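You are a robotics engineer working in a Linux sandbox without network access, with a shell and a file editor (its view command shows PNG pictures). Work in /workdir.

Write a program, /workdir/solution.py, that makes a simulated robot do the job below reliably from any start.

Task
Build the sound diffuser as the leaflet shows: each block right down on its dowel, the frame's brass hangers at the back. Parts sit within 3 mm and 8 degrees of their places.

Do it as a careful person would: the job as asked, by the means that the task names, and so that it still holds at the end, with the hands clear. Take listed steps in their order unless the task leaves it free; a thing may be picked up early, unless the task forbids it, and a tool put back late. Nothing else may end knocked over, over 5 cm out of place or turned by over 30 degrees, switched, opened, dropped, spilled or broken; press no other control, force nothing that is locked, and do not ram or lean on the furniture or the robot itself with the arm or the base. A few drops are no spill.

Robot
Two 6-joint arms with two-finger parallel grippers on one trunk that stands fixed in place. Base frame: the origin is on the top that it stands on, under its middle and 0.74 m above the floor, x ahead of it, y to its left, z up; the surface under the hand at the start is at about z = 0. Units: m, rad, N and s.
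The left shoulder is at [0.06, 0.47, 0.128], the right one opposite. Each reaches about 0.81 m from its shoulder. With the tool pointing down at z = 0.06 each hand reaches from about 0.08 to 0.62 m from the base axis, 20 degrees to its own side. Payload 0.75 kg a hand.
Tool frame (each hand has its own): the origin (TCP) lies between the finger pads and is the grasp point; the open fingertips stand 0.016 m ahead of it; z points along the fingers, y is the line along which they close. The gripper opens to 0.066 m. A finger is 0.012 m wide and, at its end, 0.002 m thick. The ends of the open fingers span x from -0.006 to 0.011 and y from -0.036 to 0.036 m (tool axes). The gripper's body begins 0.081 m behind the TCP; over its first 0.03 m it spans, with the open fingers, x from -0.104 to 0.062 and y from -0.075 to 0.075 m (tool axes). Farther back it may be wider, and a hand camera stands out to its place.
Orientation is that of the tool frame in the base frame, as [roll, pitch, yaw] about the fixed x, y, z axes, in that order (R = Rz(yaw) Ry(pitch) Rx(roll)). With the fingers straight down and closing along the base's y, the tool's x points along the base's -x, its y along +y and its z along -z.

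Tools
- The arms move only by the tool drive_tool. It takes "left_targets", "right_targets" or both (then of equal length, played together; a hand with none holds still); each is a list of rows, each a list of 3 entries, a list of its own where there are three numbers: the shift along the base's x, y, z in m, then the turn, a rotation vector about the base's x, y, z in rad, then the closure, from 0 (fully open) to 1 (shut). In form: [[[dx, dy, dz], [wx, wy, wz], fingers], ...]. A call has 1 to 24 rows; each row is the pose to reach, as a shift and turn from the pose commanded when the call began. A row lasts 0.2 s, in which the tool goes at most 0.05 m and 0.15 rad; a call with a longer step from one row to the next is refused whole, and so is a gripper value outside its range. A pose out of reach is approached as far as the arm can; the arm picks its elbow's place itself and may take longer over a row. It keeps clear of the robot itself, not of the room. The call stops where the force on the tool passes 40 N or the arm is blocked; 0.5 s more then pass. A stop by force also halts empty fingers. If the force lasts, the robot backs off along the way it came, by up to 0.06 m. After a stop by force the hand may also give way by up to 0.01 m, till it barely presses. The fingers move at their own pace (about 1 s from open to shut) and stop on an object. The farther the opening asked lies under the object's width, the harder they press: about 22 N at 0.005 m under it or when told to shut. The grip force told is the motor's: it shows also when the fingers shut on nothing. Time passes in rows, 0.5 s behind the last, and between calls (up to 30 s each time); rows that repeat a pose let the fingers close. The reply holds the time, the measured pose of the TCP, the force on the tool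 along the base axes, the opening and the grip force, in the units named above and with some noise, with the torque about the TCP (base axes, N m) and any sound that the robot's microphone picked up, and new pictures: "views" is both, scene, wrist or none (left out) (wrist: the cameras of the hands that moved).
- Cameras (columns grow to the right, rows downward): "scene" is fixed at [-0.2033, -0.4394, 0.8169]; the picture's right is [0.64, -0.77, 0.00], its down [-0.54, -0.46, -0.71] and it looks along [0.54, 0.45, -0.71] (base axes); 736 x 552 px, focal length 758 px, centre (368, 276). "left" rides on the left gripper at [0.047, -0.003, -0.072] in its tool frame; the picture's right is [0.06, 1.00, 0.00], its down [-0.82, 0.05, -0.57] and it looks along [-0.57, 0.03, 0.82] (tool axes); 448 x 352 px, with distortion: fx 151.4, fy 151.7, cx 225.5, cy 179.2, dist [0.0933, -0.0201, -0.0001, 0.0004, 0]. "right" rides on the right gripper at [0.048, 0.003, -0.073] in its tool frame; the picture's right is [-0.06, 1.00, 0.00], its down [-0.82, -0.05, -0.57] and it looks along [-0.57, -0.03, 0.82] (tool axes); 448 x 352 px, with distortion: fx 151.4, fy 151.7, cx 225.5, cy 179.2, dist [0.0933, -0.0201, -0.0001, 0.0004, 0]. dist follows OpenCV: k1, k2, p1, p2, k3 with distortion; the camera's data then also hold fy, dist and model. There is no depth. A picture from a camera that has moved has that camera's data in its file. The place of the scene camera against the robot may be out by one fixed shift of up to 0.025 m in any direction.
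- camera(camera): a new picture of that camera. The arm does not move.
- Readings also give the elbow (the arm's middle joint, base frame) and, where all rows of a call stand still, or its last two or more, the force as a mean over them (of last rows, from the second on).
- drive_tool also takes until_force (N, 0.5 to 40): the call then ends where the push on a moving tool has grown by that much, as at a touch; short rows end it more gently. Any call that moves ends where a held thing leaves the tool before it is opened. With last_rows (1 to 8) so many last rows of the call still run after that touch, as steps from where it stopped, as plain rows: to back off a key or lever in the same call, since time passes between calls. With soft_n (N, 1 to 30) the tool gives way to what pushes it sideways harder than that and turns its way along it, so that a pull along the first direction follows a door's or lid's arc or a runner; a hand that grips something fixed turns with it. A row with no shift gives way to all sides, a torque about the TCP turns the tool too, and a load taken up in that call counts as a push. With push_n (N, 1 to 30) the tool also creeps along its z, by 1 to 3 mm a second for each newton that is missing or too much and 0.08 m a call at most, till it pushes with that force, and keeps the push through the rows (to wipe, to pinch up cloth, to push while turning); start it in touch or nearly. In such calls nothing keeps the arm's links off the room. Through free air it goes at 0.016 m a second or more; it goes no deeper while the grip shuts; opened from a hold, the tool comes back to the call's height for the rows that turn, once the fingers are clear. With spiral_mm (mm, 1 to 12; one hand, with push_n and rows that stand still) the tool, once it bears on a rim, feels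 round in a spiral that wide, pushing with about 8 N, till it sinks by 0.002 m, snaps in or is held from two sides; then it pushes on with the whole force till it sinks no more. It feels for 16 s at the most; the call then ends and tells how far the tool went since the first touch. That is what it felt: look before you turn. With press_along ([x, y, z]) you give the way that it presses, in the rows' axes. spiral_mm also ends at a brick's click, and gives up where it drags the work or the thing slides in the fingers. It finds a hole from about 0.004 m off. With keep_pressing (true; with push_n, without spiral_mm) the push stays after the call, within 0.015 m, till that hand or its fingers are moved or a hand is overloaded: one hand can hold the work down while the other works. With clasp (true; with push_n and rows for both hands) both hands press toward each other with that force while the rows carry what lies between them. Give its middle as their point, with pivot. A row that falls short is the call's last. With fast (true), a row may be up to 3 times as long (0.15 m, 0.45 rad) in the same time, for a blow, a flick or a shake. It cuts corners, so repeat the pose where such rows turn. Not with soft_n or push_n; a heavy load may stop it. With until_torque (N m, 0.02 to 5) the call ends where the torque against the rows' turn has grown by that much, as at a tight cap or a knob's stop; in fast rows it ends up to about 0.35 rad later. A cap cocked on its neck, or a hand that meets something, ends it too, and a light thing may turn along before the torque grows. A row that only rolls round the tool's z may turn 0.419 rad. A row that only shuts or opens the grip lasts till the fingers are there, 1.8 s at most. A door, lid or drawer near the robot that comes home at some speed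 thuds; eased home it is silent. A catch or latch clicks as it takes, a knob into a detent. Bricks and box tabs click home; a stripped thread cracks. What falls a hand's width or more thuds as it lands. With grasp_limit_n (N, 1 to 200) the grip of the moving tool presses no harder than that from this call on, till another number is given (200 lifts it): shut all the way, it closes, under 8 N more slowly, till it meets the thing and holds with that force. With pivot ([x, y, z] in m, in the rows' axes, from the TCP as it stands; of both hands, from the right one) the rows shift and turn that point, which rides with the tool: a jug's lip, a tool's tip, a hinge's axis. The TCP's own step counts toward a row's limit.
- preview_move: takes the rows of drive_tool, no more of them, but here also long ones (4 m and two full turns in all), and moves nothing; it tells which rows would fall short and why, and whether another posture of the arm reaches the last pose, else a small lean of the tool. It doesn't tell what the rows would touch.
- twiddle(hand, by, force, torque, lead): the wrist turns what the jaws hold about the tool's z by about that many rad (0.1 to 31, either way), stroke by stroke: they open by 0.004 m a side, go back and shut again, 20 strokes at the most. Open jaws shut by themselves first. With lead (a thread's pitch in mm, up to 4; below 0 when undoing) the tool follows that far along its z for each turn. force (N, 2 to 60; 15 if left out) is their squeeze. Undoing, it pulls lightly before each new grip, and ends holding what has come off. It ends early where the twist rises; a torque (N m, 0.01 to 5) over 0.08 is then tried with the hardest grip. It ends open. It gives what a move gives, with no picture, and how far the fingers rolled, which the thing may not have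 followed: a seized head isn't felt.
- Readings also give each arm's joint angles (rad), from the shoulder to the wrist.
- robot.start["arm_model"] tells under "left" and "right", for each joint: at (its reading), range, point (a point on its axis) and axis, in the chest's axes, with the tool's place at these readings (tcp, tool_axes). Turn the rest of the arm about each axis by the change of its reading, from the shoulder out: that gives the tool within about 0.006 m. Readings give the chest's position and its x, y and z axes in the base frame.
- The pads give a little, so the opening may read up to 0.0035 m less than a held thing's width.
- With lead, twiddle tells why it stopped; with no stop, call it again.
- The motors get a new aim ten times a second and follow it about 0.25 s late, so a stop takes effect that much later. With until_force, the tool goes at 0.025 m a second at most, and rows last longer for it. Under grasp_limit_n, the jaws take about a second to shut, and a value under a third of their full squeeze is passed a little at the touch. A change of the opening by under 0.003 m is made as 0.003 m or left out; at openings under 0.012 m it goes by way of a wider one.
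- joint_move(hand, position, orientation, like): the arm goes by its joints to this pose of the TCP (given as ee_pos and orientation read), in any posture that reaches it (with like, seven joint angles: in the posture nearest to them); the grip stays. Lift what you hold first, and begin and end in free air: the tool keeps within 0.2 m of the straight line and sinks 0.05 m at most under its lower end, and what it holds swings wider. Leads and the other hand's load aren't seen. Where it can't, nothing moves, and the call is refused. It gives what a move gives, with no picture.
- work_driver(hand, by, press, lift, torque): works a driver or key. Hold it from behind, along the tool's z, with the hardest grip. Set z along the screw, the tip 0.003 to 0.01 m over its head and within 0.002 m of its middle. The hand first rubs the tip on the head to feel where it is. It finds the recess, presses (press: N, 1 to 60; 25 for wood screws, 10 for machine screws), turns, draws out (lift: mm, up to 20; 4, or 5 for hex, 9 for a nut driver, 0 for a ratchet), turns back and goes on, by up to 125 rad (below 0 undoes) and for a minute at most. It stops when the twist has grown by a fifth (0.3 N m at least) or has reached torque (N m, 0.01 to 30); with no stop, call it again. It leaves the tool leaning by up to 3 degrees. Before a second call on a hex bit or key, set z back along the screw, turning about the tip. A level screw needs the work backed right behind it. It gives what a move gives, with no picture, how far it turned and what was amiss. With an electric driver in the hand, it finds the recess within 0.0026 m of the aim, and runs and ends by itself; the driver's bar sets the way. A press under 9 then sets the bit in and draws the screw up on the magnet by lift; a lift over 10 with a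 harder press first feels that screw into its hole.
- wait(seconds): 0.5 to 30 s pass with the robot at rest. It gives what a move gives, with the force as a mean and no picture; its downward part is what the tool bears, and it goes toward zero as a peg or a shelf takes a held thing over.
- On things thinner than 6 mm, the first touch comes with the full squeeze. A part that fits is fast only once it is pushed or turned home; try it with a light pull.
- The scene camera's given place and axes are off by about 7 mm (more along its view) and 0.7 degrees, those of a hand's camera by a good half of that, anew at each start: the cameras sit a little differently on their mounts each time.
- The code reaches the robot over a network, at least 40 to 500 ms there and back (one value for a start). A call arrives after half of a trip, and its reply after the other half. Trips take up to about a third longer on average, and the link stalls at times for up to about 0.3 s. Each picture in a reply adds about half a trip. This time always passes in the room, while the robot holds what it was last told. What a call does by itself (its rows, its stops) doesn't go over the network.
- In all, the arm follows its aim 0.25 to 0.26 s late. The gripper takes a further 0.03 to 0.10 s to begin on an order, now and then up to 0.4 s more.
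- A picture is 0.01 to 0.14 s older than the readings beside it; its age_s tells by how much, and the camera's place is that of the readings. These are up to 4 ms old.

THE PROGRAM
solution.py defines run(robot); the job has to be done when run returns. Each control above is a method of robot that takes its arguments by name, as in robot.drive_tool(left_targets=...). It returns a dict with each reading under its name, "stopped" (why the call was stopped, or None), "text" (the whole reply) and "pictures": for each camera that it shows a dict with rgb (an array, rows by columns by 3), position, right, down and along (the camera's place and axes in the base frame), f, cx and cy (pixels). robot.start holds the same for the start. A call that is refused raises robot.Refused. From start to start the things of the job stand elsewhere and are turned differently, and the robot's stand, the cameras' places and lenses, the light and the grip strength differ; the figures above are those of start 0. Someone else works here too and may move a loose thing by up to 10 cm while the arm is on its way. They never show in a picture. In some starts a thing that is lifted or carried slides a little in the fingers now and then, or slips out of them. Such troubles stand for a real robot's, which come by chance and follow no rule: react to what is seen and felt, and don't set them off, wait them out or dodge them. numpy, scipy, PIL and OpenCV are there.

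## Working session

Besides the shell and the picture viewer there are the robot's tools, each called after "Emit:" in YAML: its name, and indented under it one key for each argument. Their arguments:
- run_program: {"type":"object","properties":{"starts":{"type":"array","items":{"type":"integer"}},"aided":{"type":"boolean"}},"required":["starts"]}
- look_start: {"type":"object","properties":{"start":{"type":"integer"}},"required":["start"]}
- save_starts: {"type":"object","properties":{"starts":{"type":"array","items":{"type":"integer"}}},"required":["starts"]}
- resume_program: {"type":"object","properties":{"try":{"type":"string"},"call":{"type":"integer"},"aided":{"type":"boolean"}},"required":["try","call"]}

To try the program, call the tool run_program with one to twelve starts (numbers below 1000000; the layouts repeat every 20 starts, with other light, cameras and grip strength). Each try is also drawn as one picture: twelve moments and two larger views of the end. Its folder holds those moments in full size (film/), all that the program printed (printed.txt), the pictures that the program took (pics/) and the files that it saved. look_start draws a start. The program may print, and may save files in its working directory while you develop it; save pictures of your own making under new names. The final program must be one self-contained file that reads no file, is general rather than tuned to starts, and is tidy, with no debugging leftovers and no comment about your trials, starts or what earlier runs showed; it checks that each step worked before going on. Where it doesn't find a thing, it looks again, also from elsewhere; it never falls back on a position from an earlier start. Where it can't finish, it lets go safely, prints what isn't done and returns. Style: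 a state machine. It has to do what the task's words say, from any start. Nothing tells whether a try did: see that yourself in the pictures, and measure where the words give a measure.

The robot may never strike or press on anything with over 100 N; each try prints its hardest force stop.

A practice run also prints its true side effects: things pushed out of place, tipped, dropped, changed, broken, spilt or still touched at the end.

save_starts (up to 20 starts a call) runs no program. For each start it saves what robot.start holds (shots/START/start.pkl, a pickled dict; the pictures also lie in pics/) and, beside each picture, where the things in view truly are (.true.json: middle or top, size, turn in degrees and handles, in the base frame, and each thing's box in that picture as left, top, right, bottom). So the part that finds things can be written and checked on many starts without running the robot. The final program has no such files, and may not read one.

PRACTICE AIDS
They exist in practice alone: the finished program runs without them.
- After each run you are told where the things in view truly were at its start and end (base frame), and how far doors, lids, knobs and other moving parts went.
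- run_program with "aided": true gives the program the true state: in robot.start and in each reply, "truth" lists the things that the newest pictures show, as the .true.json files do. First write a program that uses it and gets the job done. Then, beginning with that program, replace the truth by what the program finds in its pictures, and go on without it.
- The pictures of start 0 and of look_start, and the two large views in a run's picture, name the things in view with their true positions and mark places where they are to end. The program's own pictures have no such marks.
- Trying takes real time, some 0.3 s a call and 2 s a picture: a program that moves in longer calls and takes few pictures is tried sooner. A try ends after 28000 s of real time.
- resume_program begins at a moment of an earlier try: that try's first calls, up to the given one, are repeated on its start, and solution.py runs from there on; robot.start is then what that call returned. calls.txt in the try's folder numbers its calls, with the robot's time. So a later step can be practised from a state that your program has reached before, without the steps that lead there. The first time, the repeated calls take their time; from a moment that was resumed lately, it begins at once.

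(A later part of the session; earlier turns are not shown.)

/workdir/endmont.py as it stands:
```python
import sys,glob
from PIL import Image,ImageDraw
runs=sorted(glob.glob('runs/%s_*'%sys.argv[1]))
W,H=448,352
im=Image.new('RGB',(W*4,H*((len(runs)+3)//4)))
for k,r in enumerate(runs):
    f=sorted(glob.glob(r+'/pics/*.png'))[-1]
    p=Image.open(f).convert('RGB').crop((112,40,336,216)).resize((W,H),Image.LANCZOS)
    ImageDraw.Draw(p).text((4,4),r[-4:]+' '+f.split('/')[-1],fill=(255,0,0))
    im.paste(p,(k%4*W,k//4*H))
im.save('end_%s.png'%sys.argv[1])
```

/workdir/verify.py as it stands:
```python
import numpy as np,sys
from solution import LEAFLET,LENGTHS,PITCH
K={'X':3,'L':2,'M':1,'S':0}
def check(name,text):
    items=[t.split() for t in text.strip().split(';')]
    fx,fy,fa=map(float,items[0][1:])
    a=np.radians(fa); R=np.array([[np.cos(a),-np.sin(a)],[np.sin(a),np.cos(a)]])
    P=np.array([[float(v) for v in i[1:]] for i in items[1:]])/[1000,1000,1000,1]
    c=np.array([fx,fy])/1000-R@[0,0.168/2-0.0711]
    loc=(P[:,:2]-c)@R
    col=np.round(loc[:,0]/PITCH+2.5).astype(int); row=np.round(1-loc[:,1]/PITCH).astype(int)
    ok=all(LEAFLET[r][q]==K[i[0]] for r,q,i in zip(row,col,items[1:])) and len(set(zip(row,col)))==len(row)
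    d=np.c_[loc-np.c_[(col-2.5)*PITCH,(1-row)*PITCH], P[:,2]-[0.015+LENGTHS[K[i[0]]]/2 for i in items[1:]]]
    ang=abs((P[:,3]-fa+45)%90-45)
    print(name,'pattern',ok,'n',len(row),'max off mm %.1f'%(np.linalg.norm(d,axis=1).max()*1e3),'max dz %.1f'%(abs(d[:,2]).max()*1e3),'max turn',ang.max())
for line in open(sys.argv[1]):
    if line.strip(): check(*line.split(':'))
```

Emit:
run_program:
  starts: [6010,6011,6012,6013,6014,6015,6016,6017,6018,6019]

```text
start 6010: the program ran to its end; ended at 750 s after 333 calls; force stops 0; side effects: none; picture: runs/057_start6010/film.png
truly, at the start (base frame, m): diffuser frame middle [0.288, 0.112, 0.016], turned 97.0 degrees; extra long block middle [0.391, 0.461, 0.057], turned -86.0 degrees; extra long block middle [0.392, -0.095, 0.057], turned -94.0 degrees; extra long block middle [0.394, 0.392, 0.057], turned -84.0 degrees; long block middle [0.396, -0.165, 0.044], turned -94.0 degrees; long block middle [0.397, 0.321, 0.044], turned -91.0 degrees; extra long block middle [0.397, -0.233, 0.057], turned -90.0 degrees; medium block middle [0.321, 0.456, 0.032], turned -90.0 degrees; long block middle [0.323, -0.096, 0.044], turned -91.0 degrees; long block middle [0.323, 0.385, 0.044], turned -92.0 degrees; medium block middle [0.323, -0.168, 0.032], turned -94.0 degrees; medium block middle [0.329, 0.316, 0.032], turned -83.0 degrees; medium block middle [0.326, -0.237, 0.032], turned -86.0 degrees; medium block middle [0.248, 0.45, 0.032], turned -91.0 degrees; short block middle [0.254, -0.098, 0.019], turned -90.0 degrees; short block middle [0.252, 0.382, 0.019], turned -83.0 degrees
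truly, at the end (base frame, m): diffuser frame middle [0.312, 0.115, 0.016], turned -90.0 degrees; extra long block middle [0.339, 0.213, 0.068], turned -90.0 degrees; extra long block middle [0.338, 0.056, 0.068], turned -91.0 degrees; extra long block middle [0.26, 0.174, 0.068], turned -90.0 degrees; long block middle [0.26, 0.096, 0.055], turned -90.0 degrees; long block middle [0.338, 0.135, 0.055], turned -90.0 degrees; extra long block middle [0.299, 0.134, 0.068], turned 0.0 degrees; medium block middle [0.338, 0.174, 0.043], turned -90.0 degrees; long block middle [0.298, 0.017, 0.055], turned -90.0 degrees; long block middle [0.299, 0.174, 0.055], turned -90.0 degrees; medium block middle [0.337, 0.017, 0.043], turned 0.0 degrees; medium block middle [0.299, 0.095, 0.043], turned 179.0 degrees; medium block middle [0.26, 0.056, 0.043], turned 0.0 degrees; medium block middle [0.26, 0.213, 0.043], turned -90.0 degrees; short block middle [0.259, 0.018, 0.03], turned 0.0 degrees; short block middle [0.3, 0.213, 0.03], turned 180.0 degrees
The diffuser is built.

start 6011: the program ran to its end; ended at 660 s after 302 calls; force stops 0; side effects: none; picture: runs/057_start6011/film.png
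truly, at the start (base frame, m): diffuser frame middle [0.31, 0.113, 0.016], turned -96.0 degrees; extra long block middle [0.402, 0.461, 0.057], turned -89.0 degrees; extra long block middle [0.395, -0.097, 0.057], turned -94.0 degrees; extra long block middle [0.401, 0.392, 0.057], turned -87.0 degrees; long block middle [0.398, -0.167, 0.044], turned -94.0 degrees; long block middle [0.399, 0.32, 0.044], turned -95.0 degrees; extra long block middle [0.399, -0.235, 0.057], turned -90.0 degrees; medium block middle [0.331, 0.459, 0.032], turned -93.0 degrees; long block middle [0.326, -0.098, 0.044], turned -91.0 degrees; long block middle [0.33, 0.389, 0.044], turned -96.0 degrees; medium block middle [0.325, -0.17, 0.032], turned -94.0 degrees; medium block middle [0.331, 0.319, 0.032], turned -86.0 degrees; medium block middle [0.328, -0.239, 0.032], turned -86.0 degrees; medium block middle [0.258, 0.458, 0.032], turned -94.0 degrees; short block middle [0.262, -0.089, 0.019], turned 39.0 degrees; short block middle [0.259, 0.39, 0.019], turned -86.0 degrees
truly, at the end (base frame, m): diffuser frame middle [0.31, 0.113, 0.016], turned -96.0 degrees; extra long block middle [0.264, 0.176, 0.068], turned -97.0 degrees; extra long block middle [0.331, 0.052, 0.068], turned -96.0 degrees; extra long block middle [0.346, 0.207, 0.068], turned -96.0 degrees; long block middle [0.257, 0.099, 0.055], turned -96.0 degrees; long block middle [0.339, 0.129, 0.055], turned -95.0 degrees; extra long block middle [0.299, 0.134, 0.068], turned -6.0 degrees; medium block middle [0.295, 0.094, 0.043], turned 175.0 degrees; long block middle [0.288, 0.017, 0.055], turned -95.0 degrees; long block middle [0.303, 0.173, 0.055], turned -96.0 degrees; medium block middle [0.327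, 0.012, 0.043], turned -5.0 degrees; medium block middle [0.342, 0.169, 0.043], turned -96.0 degrees; medium block middle [0.253, 0.059, 0.043], turned -6.0 degrees; medium block middle [0.268, 0.215, 0.043], turned -96.0 degrees; short block middle [0.334, 0.091, 0.03], turned 84.0 degrees; short block middle [0.307, 0.211, 0.03], turned 175.0 degrees
The diffuser is built.

start 6012: the program ran to its end; ended at 879 s after 350 calls; force stops 0; side effects: none; picture: runs/057_start6012/film.png
truly, at the start (base frame, m): diffuser frame middle [0.33, 0.06, 0.016], turned -90.0 degrees; extra long block middle [0.394, 0.398, 0.057], turned -88.0 degrees; extra long block middle [0.4, -0.144, 0.057], turned -99.0 degrees; extra long block middle [0.394, 0.329, 0.057], turned -87.0 degrees; long block middle [0.398, -0.213, 0.044], turned -99.0 degrees; long block middle [0.393, 0.257, 0.044], turned -94.0 degrees; extra long block middle [0.392, -0.281, 0.057], turned -96.0 degrees; medium block middle [0.323, 0.396, 0.032], turned -92.0 degrees; long block middle [0.332, -0.138, 0.044], turned -96.0 degrees; long block middle [0.323, 0.325, 0.044], turned -95.0 degrees; medium block middle [0.325, -0.21, 0.032], turned -99.0 degrees; medium block middle [0.324, 0.255, 0.032], turned -86.0 degrees; medium block middle [0.321, -0.278, 0.032], turned -91.0 degrees; medium block middle [0.25, 0.394, 0.032], turned -94.0 degrees; short block middle [0.262, -0.134, 0.019], turned -95.0 degrees; short block middle [0.252, 0.325, 0.019], turned -85.0 degrees
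truly, at the end (base frame, m): diffuser frame middle [0.33, 0.06, 0.016], turned -90.0 degrees; extra long block middle [0.278, 0.119, 0.068], turned -90.0 degrees; extra long block middle [0.317, 0.079, 0.068], turned -90.0 degrees; extra long block middle [0.356, 0.158, 0.068], turned -90.0 degrees; long block middle [0.278, 0.04, 0.055], turned -90.0 degrees; long block middle [0.317, 0.119, 0.055], turned 0.0 degrees; extra long block middle [0.356, 0.001, 0.068], turned -1.0 degrees; medium block middle [0.356, 0.119, 0.043], turned -90.0 degrees; long block middle [0.317, -0.038, 0.055], turned -90.0 degrees; long block middle [0.357, 0.079, 0.055], turned 0.0 degrees; medium block middle [0.278, 0.001, 0.043], turned -90.0 degrees; medium block middle [0.317, 0.04, 0.043], turned -180.0 degrees; medium block middle [0.357, -0.038, 0.043], turned 0.0 degrees; medium block middle [0.278, 0.158, 0.043], turned -90.0 degrees; short block middle [0.356, 0.041, 0.03], turned 0.0 degrees; short block middle [0.317, 0.158, 0.03], turned -180.0 degrees
Setback: the left arm was stopped: stopped in row 7 (left hand): the held thing left the tool; the commanded pose is now the measured one
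The diffuser is built.

start 6013: the program ran to its end; ended at 689 s after 313 calls; force stops 0; side effects: none; picture: runs/057_start6013/film.png
truly, at the start (base frame, m): diffuser frame middle [0.26, 0.127, 0.016], turned -100.0 degrees; extra long block middle [0.348, 0.478, 0.057], turned -89.0 degrees; extra long block middle [0.347, -0.079, 0.057], turned -94.0 degrees; extra long block middle [0.347, 0.409, 0.057], turned -88.0 degrees; long block middle [0.351, -0.149, 0.044], turned -94.0 degrees; long block middle [0.345, 0.337, 0.044], turned -95.0 degrees; extra long block middle [0.352, -0.217, 0.057], turned -90.0 degrees; medium block middle [0.278, 0.477, 0.032], turned -93.0 degrees; long block middle [0.278, -0.08, 0.044], turned -91.0 degrees; long block middle [0.276, 0.406, 0.044], turned -96.0 degrees; medium block middle [0.278, -0.152, 0.032], turned -94.0 degrees; medium block middle [0.277, 0.336, 0.032], turned -87.0 degrees; medium block middle [0.281, -0.221, 0.032], turned -85.0 degrees; medium block middle [0.205, 0.476, 0.032], turned -94.0 degrees; short block middle [0.208, -0.083, 0.019], turned -90.0 degrees; short block middle [0.205, 0.408, 0.019], turned -86.0 degrees
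truly, at the end (base frame, m): diffuser frame middle [0.26, 0.126, 0.016], turned -100.0 degrees; extra long block middle [0.22, 0.193, 0.068], turned -101.0 degrees; extra long block middle [0.275, 0.064, 0.068], turned -101.0 degrees; extra long block middle [0.304, 0.218, 0.068], turned -101.0 degrees; long block middle [0.205, 0.117, 0.055], turned -100.0 degrees; long block middle [0.29, 0.141, 0.055], turned 79.0 degrees; extra long block middle [0.251, 0.148, 0.068], turned 170.0 degrees; medium block middle [0.244, 0.109, 0.043], turned 170.0 degrees; long block middle [0.23, 0.033, 0.055], turned -10.0 degrees; long block middle [0.259, 0.187, 0.055], turned -101.0 degrees; medium block middle [0.268, 0.025, 0.043], turned -11.0 degrees; medium block middle [0.297, 0.18, 0.043], turned -101.0 degrees; medium block middle [0.199, 0.078, 0.043], turned -10.0 degrees; medium block middle [0.227, 0.232, 0.043], turned -100.0 degrees; short block middle [0.191, 0.04, 0.03], turned -10.0 degrees; short block middle [0.266, 0.225, 0.03], turned 169.0 degrees
The diffuser is built.

start 6014: the program ran to its end; ended at 643 s after 307 calls; force stops 0; side effects: none; picture: runs/057_start6014/film.png
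truly, at the start (base frame, m): diffuser frame middle [0.28, 0.06, 0.016], turned -90.0 degrees; extra long block middle [0.348, 0.405, 0.057], turned -87.0 degrees; extra long block middle [0.352, -0.142, 0.057], turned -99.0 degrees; extra long block middle [0.35, 0.336, 0.057], turned -85.0 degrees; long block middle [0.35, -0.212, 0.044], turned -99.0 degrees; long block middle [0.351, 0.265, 0.044], turned -92.0 degrees; extra long block middle [0.346, -0.28, 0.057], turned -95.0 degrees; medium block middle [0.278, 0.401, 0.032], turned -91.0 degrees; long block middle [0.283, -0.137, 0.044], turned -96.0 degrees; long block middle [0.279, 0.33, 0.044], turned -94.0 degrees; medium block middle [0.277, -0.209, 0.032], turned -99.0 degrees; medium block middle [0.283, 0.261, 0.032], turned -84.0 degrees; medium block middle [0.275, -0.278, 0.032], turned -90.0 degrees; medium block middle [0.205, 0.397, 0.032], turned -92.0 degrees; short block middle [0.214, -0.134, 0.019], turned -95.0 degrees; short block middle [0.208, 0.329, 0.019], turned -84.0 degrees
truly, at the end (base frame, m): diffuser frame middle [0.28, 0.06, 0.016], turned -90.0 degrees; extra long block middle [0.307, 0.158, 0.068], turned -90.0 degrees; extra long block middle [0.267, 0.08, 0.068], turned -90.0 degrees; extra long block middle [0.228, 0.119, 0.068], turned -90.0 degrees; long block middle [0.228, 0.041, 0.055], turned -90.0 degrees; long block middle [0.307, 0.08, 0.055], turned -90.0 degrees; extra long block middle [0.306, 0.001, 0.068], turned 0.0 degrees; medium block middle [0.307, 0.119, 0.043], turned -179.0 degrees; long block middle [0.267, -0.038, 0.055], turned -90.0 degrees; long block middle [0.267, 0.119, 0.055], turned -90.0 degrees; medium block middle [0.228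, 0.001, 0.043], turned -90.0 degrees; medium block middle [0.267, 0.04, 0.043], turned -180.0 degrees; medium block middle [0.307, -0.038, 0.043], turned 0.0 degrees; medium block middle [0.228, 0.158, 0.043], turned -90.0 degrees; short block middle [0.306, 0.04, 0.03], turned 0.0 degrees; short block middle [0.267, 0.158, 0.03], turned -180.0 degrees
The diffuser is built.

start 6015: the program ran to its end; ended at 690 s after 325 calls; force stops 0; side effects: none; picture: runs/057_start6015/film.png
truly, at the start (base frame, m): diffuser frame middle [0.319, 0.104, 0.016], turned -93.0 degrees; extra long block middle [0.402, 0.461, 0.057], turned -89.0 degrees; extra long block middle [0.399, -0.1, 0.057], turned -95.0 degrees; extra long block middle [0.401, 0.392, 0.057], turned -87.0 degrees; long block middle [0.402, -0.17, 0.044], turned -95.0 degrees; long block middle [0.399, 0.32, 0.044], turned -95.0 degrees; extra long block middle [0.401, -0.238, 0.057], turned -92.0 degrees; medium block middle [0.331, 0.459, 0.032], turned -93.0 degrees; long block middle [0.331, -0.099, 0.044], turned -93.0 degrees; long block middle [0.33, 0.389, 0.044], turned -96.0 degrees; medium block middle [0.337, -0.161, 0.032], turned -129.0 degrees; medium block middle [0.33, 0.307, 0.032], turned 113.0 degrees; medium block middle [0.338, -0.227, 0.032], turned 29.0 degrees; medium block middle [0.258, 0.458, 0.032], turned -94.0 degrees; short block middle [0.261, -0.1, 0.019], turned -91.0 degrees; short block middle [0.259, 0.39, 0.019], turned -86.0 degrees
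truly, at the end (base frame, m): diffuser frame middle [0.319, 0.104, 0.016], turned -93.0 degrees; extra long block middle [0.269, 0.165, 0.068], turned -93.0 degrees; extra long block middle [0.342, 0.043, 0.068], turned -93.0 degrees; extra long block middle [0.35, 0.2, 0.068], turned -93.0 degrees; long block middle [0.266, 0.087, 0.055], turned -93.0 degrees; long block middle [0.346, 0.122, 0.055], turned -93.0 degrees; extra long block middle [0.307, 0.124, 0.068], turned -3.0 degrees; medium block middle [0.305, 0.084, 0.043], turned 177.0 degrees; long block middle [0.301, 0.007, 0.055], turned -93.0 degrees; long block middle [0.309, 0.163, 0.055], turned -93.0 degrees; medium block middle [0.34, 0.004, 0.043], turned 177.0 degrees; medium block middle [0.348, 0.161, 0.043], turned 88.0 degrees; medium block middle [0.264, 0.047, 0.043], turned 88.0 degrees; medium block middle [0.272, 0.204, 0.043], turned -93.0 degrees; short block middle [0.303, 0.046, 0.03], turned -3.0 degrees; short block middle [0.311, 0.202, 0.03], turned 177.0 degrees
Setback: the block is not where it seemed to be
The diffuser is built.

start 6016: the program ran to its end; ended at 844 s after 339 calls; force stops 0; side effects: none; picture: runs/057_start6016/film.png
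truly, at the start (base frame, m): diffuser frame middle [0.261, 0.051, 0.016], turned -85.0 degrees; extra long block middle [0.334, 0.396, 0.057], turned -88.0 degrees; extra long block middle [0.349, -0.151, 0.057], turned -95.0 degrees; extra long block middle [0.335, 0.327, 0.057], turned -86.0 degrees; long block middle [0.352, -0.22, 0.044], turned -95.0 degrees; long block middle [0.335, 0.256, 0.044], turned -94.0 degrees; extra long block middle [0.34, -0.283, 0.057], turned -52.0 degrees; medium block middle [0.264, 0.393, 0.032], turned -92.0 degrees; long block middle [0.273, -0.139, 0.044], turned 14.0 degrees; long block middle [0.264, 0.322, 0.044], turned -95.0 degrees; medium block middle [0.279, -0.222, 0.032], turned -95.0 degrees; medium block middle [0.257, 0.241, 0.032], turned -129.0 degrees; medium block middle [0.28, -0.29, 0.032], turned -87.0 degrees; medium block middle [0.191, 0.39, 0.032], turned -93.0 degrees; short block middle [0.211, -0.15, 0.019], turned -91.0 degrees; short block middle [0.193, 0.322, 0.019], turned -85.0 degrees
truly, at the end (base frame, m): diffuser frame middle [0.261, 0.051, 0.016], turned -85.0 degrees; extra long block middle [0.279, 0.151, 0.068], turned -175.0 degrees; extra long block middle [0.247, 0.07, 0.068], turned -84.0 degrees; extra long block middle [0.204, 0.105, 0.068], turned -84.0 degrees; long block middle [0.211, 0.027, 0.055], turned -84.0 degrees; long block middle [0.286, 0.073, 0.055], turned -84.0 degrees; extra long block middle [0.293, -0.005, 0.068], turned 5.0 degrees; medium block middle [0.25, 0.03, 0.043], turned -174.0 degrees; long block middle [0.258, -0.047, 0.055], turned 6.0 degrees; long block middle [0.243, 0.109, 0.055], turned -84.0 degrees; medium block middle [0.297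, -0.044, 0.043], turned 6.0 degrees; medium block middle [0.282, 0.112, 0.043], turned 95.0 degrees; medium block middle [0.215, -0.012, 0.043], turned 96.0 degrees; medium block middle [0.2, 0.144, 0.043], turned -85.0 degrees; short block middle [0.29, 0.035, 0.03], turned 5.0 degrees; short block middle [0.239, 0.148, 0.03], turned -175.0 degrees
Setback: the right arm was stopped: stopped in row 8 (right hand): the held thing left the tool; the commanded pose is now the measured one
The diffuser is built.

start 6017: the program ran to its end; ended at 858 s after 331 calls; force stops 0; side effects: none; picture: runs/057_start6017/film.png
truly, at the start (base frame, m): diffuser frame middle [0.323, 0.112, 0.016], turned -86.0 degrees; extra long block middle [0.39, 0.456, 0.057], turned -86.0 degrees; extra long block middle [0.399, -0.1, 0.057], turned -95.0 degrees; extra long block middle [0.393, 0.387, 0.057], turned -85.0 degrees; long block middle [0.402, -0.17, 0.044], turned -95.0 degrees; long block middle [0.394, 0.315, 0.044], turned -92.0 degrees; extra long block middle [0.401, -0.238, 0.057], turned -92.0 degrees; medium block middle [0.32, 0.451, 0.032], turned -90.0 degrees; long block middle [0.331, -0.099, 0.044], turned -93.0 degrees; long block middle [0.322, 0.38, 0.044], turned -93.0 degrees; medium block middle [0.329, -0.172, 0.032], turned -95.0 degrees; medium block middle [0.337, 0.301, 0.032], turned 63.0 degrees; medium block middle [0.33, -0.24, 0.032], turned -87.0 degrees; medium block middle [0.247, 0.447, 0.032], turned -92.0 degrees; short block middle [0.261, -0.1, 0.019], turned -91.0 degrees; short block middle [0.251, 0.379, 0.019], turned -83.0 degrees
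truly, at the end (base frame, m): diffuser frame middle [0.323, 0.112, 0.016], turned -86.0 degrees; extra long block middle [0.343, 0.211, 0.068], turned -87.0 degrees; extra long block middle [0.353, 0.055, 0.068], turned -87.0 degrees; extra long block middle [0.267, 0.167, 0.068], turned -87.0 degrees; long block middle [0.272, 0.089, 0.055], turned -86.0 degrees; long block middle [0.348, 0.133, 0.055], turned -86.0 degrees; extra long block middle [0.309, 0.13, 0.068], turned 4.0 degrees; medium block middle [0.345, 0.172, 0.043], turned -176.0 degrees; long block middle [0.317, 0.013, 0.055], turned -86.0 degrees; long block middle [0.306, 0.17, 0.055], turned -86.0 degrees; medium block middle [0.356, 0.015, 0.043], turned 4.0 degrees; medium block middle [0.311, 0.091, 0.043], turned 3.0 degrees; medium block middle [0.274, 0.049, 0.043], turned 4.0 degrees; medium block middle [0.265, 0.206, 0.043], turned -87.0 degrees; short block middle [0.269, 0.128, 0.03], turned 3.0 degrees; short block middle [0.303, 0.209, 0.03], turned -176.0 degrees
Setback: the right arm was stopped: stopped in row 4 (right hand): the held thing left the tool; the commanded pose is now the measured one
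The diffuser is built.

start 6018: the program ran to its end; ended at 768 s after 313 calls; force stops 0; side effects: none; picture: runs/057_start6018/film.png
truly, at the start (base frame, m): diffuser frame middle [0.329, 0.104, 0.016], turned -83.0 degrees; extra long block middle [0.402, 0.461, 0.057], turned -89.0 degrees; extra long block middle [0.393, -0.1, 0.057], turned -96.0 degrees; extra long block middle [0.401, 0.392, 0.057], turned -87.0 degrees; long block middle [0.395, -0.17, 0.044], turned -96.0 degrees; long block middle [0.399, 0.32, 0.044], turned -95.0 degrees; extra long block middle [0.393, -0.238, 0.057], turned -93.0 degrees; medium block middle [0.331, 0.459, 0.032], turned -93.0 degrees; long block middle [0.325, -0.098, 0.044], turned -93.0 degrees; long block middle [0.33, 0.389, 0.044], turned -96.0 degrees; medium block middle [0.322, -0.17, 0.032], turned -96.0 degrees; medium block middle [0.341, 0.308, 0.032], turned -21.0 degrees; medium block middle [0.322, -0.239, 0.032], turned -88.0 degrees; medium block middle [0.258, 0.458, 0.032], turned -94.0 degrees; short block middle [0.255, -0.097, 0.019], turned -92.0 degrees; short block middle [0.259, 0.39, 0.019], turned -86.0 degrees
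truly, at the end (base frame, m): diffuser frame middle [0.329, 0.104, 0.016], turned -83.0 degrees; extra long block middle [0.27, 0.156, 0.068], turned -84.0 degrees; extra long block middle [0.314, 0.122, 0.068], turned -83.0 degrees; extra long block middle [0.343, 0.205, 0.068], turned -173.0 degrees; long block middle [0.28, 0.078, 0.055], turned -83.0 degrees; long block middle [0.352, 0.127, 0.055], turned -83.0 degrees; extra long block middle [0.362, 0.05, 0.068], turned 7.0 degrees; medium block middle [0.348, 0.166, 0.043], turned -173.0 degrees; long block middle [0.329, 0.005, 0.055], turned -83.0 degrees; long block middle [0.309, 0.161, 0.055], turned -83.0 degrees; medium block middle [0.367, 0.01, 0.043], turned 7.0 degrees; medium block middle [0.319, 0.083, 0.043], turned -83.0 degrees; medium block middle [0.285, 0.039, 0.043], turned 7.0 degrees; medium block middle [0.265, 0.195, 0.043], turned -83.0 degrees; short block middle [0.275, 0.117, 0.03], turned 7.0 degrees; short block middle [0.304, 0.2, 0.03], turned -173.0 degrees
The diffuser is built.

start 6019: the program ran to its end; ended at 694 s after 325 calls; force stops 0; side effects: none; picture: runs/057_start6019/film.png
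truly, at the start (base frame, m): diffuser frame middle [0.302, 0.108, 0.016], turned -90.0 degrees; extra long block middle [0.394, 0.464, 0.057], turned -88.0 degrees; extra long block middle [0.4, -0.104, 0.057], turned -96.0 degrees; extra long block middle [0.395, 0.395, 0.057], turned -86.0 degrees; long block middle [0.401, -0.174, 0.044], turned -96.0 degrees; long block middle [0.395, 0.324, 0.044], turned -93.0 degrees; extra long block middle [0.399, -0.242, 0.057], turned -93.0 degrees; medium block middle [0.323, 0.461, 0.032], turned -92.0 degrees; long block middle [0.331, -0.102, 0.044], turned -94.0 degrees; long block middle [0.324, 0.39, 0.044], turned -94.0 degrees; medium block middle [0.328, -0.174, 0.032], turned -96.0 degrees; medium block middle [0.327, 0.321, 0.032], turned -85.0 degrees; medium block middle [0.328, -0.243, 0.032], turned -88.0 degrees; medium block middle [0.251, 0.458, 0.032], turned -93.0 degrees; short block middle [0.261, -0.101, 0.019], turned -92.0 degrees; short block middle [0.253, 0.39, 0.019], turned -85.0 degrees
truly, at the end (base frame, m): diffuser frame middle [0.302, 0.108, 0.016], turned -90.0 degrees; extra long block middle [0.328, 0.206, 0.068], turned -90.0 degrees; extra long block middle [0.289, 0.128, 0.068], turned -89.0 degrees; extra long block middle [0.25, 0.166, 0.068], turned -90.0 degrees; long block middle [0.25, 0.088, 0.055], turned -90.0 degrees; long block middle [0.329, 0.128, 0.055], turned -90.0 degrees; extra long block middle [0.329, 0.05, 0.068], turned 0.0 degrees; medium block middle [0.328, 0.167, 0.043], turned -179.0 degrees; long block middle [0.29, 0.01, 0.055], turned -89.0 degrees; long block middle [0.289, 0.167, 0.055], turned -90.0 degrees; medium block middle [0.251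, 0.049, 0.043], turned 1.0 degrees; medium block middle [0.289, 0.088, 0.043], turned 180.0 degrees; medium block middle [0.329, 0.01, 0.043], turned 1.0 degrees; medium block middle [0.25, 0.206, 0.043], turned -90.0 degrees; short block middle [0.329, 0.089, 0.03], turned 1.0 degrees; short block middle [0.288, 0.206, 0.03], turned -179.0 degrees
The diffuser is built.
```

```bash
cd /workdir && cat > ends057.txt <<'EOF'
6010:F 312 115 -90;X 339 213 68 -90;X 338 56 68 -91;X 260 174 68 -90;L 260 96 55 -90;L 338 135 55 -90;X 299 134 68 0;M 338 174 43 -90;L 298 17 55 -90;L 299 174 55 -90;M 337 17 43 0;M 299 95 43 179;M 260 56 43 0;M 260 213 43 -90;S 259 18 30 0;S 300 213 30 180
6011:F 310 113 -96;X 264 176 68 -97;X 331 52 68 -96;X 346 207 68 -96;L 257 99 55 -96;L 339 129 55 -95;X 299 134 68 -6;M 295 94 43 175;L 288 17 55 -95;L 303 173 55 -96;M 327 12 43 -5;M 342 169 43 -96;M 253 59 43 -6;M 268 215 43 -96;S 334 91 30 84;S 307 211 30 175
6012:F 330 60 -90;X 278 119 68 -90;X 317 79 68 -90;X 356 158 68 -90;L 278 40 55 -90;L 317 119 55 0;X 356 1 68 -1;M 356 119 43 -90;L 317 -38 55 -90;L 357 79 55 0;M 278 1 43 -90;M 317 40 43 -180;M 357 -38 43 0;M 278 158 43 -90;S 356 41 30 0;S 317 158 30 -180
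6013:F 260 126 -100;X 220 193 68 -101;X 275 64 68 -101;X 304 218 68 -101;L 205 117 55 -100;L 290 141 55 79;X 251 148 68 170;M 244 109 43 170;L 230 33 55 -10;L 259 187 55 -101;M 268 25 43 -11;M 297 180 43 -101;M 199 78 43 -10;M 227 232 43 -100;S 191 40 30 -10;S 266 225 30 169
6014:F 280 60 -90;X 307 158 68 -90;X 267 80 68 -90;X 228 119 68 -90;L 228 41 55 -90;L 307 80 55 -90;X 306 1 68 0;M 307 119 43 -179;L 267 -38 55 -90;L 267 119 55 -90;M 228 1 43 -90;M 267 40 43 -180;M 307 -38 43 0;M 228 158 43 -90;S 306 40 30 0;S 267 158 30 -180
6015:F 319 104 -93;X 269 165 68 -93;X 342 43 68 -93;X 350 200 68 -93;L 266 87 55 -93;L 346 122 55 -93;X 307 124 68 -3;M 305 84 43 177;L 301 7 55 -93;L 309 163 55 -93;M 340 4 43 177;M 348 161 43 88;M 264 47 43 88;M 272 204 43 -93;S 303 46 30 -3;S 311 202 30 177
6016:F 261 51 -85;X 279 151 68 -175;X 247 70 68 -84;X 204 105 68 -84;L 211 27 55 -84;L 286 73 55 -84;X 293 -5 68 5;M 250 30 43 -174;L 258 -47 55 6;L 243 109 55 -84;M 297 -44 43 6;M 282 112 43 95;M 215 -12 43 96;M 200 144 43 -85;S 290 35 30 5;S 239 148 30 -175
6017:F 323 112 -86;X 343 211 68 -87;X 353 55 68 -87;X 267 167 68 -87;L 272 89 55 -86;L 348 133 55 -86;X 309 130 68 4;M 345 172 43 -176;L 317 13 55 -86;L 306 170 55 -86;M 356 15 43 4;M 311 91 43 3;M 274 49 43 4;M 265 206 43 -87;S 269 128 30 3;S 303 209 30 -176
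6018:F 329 104 -83;X 270 156 68 -84;X 314 122 68 -83;X 343 205 68 -173;L 280 78 55 -83;L 352 127 55 -83;X 362 50 68 7;M 348 166 43 -173;L 329 5 55 -83;L 309 161 55 -83;M 367 10 43 7;M 319 83 43 -83;M 285 39 43 7;M 265 195 43 -83;S 275 117 30 7;S 304 200 30 -173
6019:F 302 108 -90;X 328 206 68 -90;X 289 128 68 -89;X 250 166 68 -90;L 250 88 55 -90;L 329 128 55 -90;X 329 50 68 0;M 328 167 43 -179;L 290 10 55 -89;L 289 167 55 -90;M 251 49 43 1;M 289 88 43 180;M 329 10 43 1;M 250 206 43 -90;S 329 89 30 1;S 288 206 30 -179
EOF
python3 verify.py ends057.txt; python3 endmont.py 057; md5sum solution.py
```

```text
6010 pattern True n 15 max off mm 1.3 max dz 0.5 max turn 1.0
6011 pattern True n 15 max off mm 1.6 max dz 0.5 max turn 1.0
6012 pattern True n 15 max off mm 1.0 max dz 0.5 max turn 1.0
6013 pattern True n 15 max off mm 1.8 max dz 0.5 max turn 1.0
6014 pattern True n 15 max off mm 1.0 max dz 0.5 max turn 1.0
6015 pattern True n 15 max off mm 1.3 max dz 0.5 max turn 1.0
6016 pattern True n 15 max off mm 1.7 max dz 0.5 max turn 1.0
6017 pattern True n 15 max off mm 1.6 max dz 0.5 max turn 1.0
6018 pattern True n 15 max off mm 1.1 max dz 0.5 max turn 1.0
6019 pattern True n 15 max off mm 1.2 max dz 0.5 max turn 1.0
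58f14d5c2f5fc889fbdc3684e360a1ad  solution.py
```

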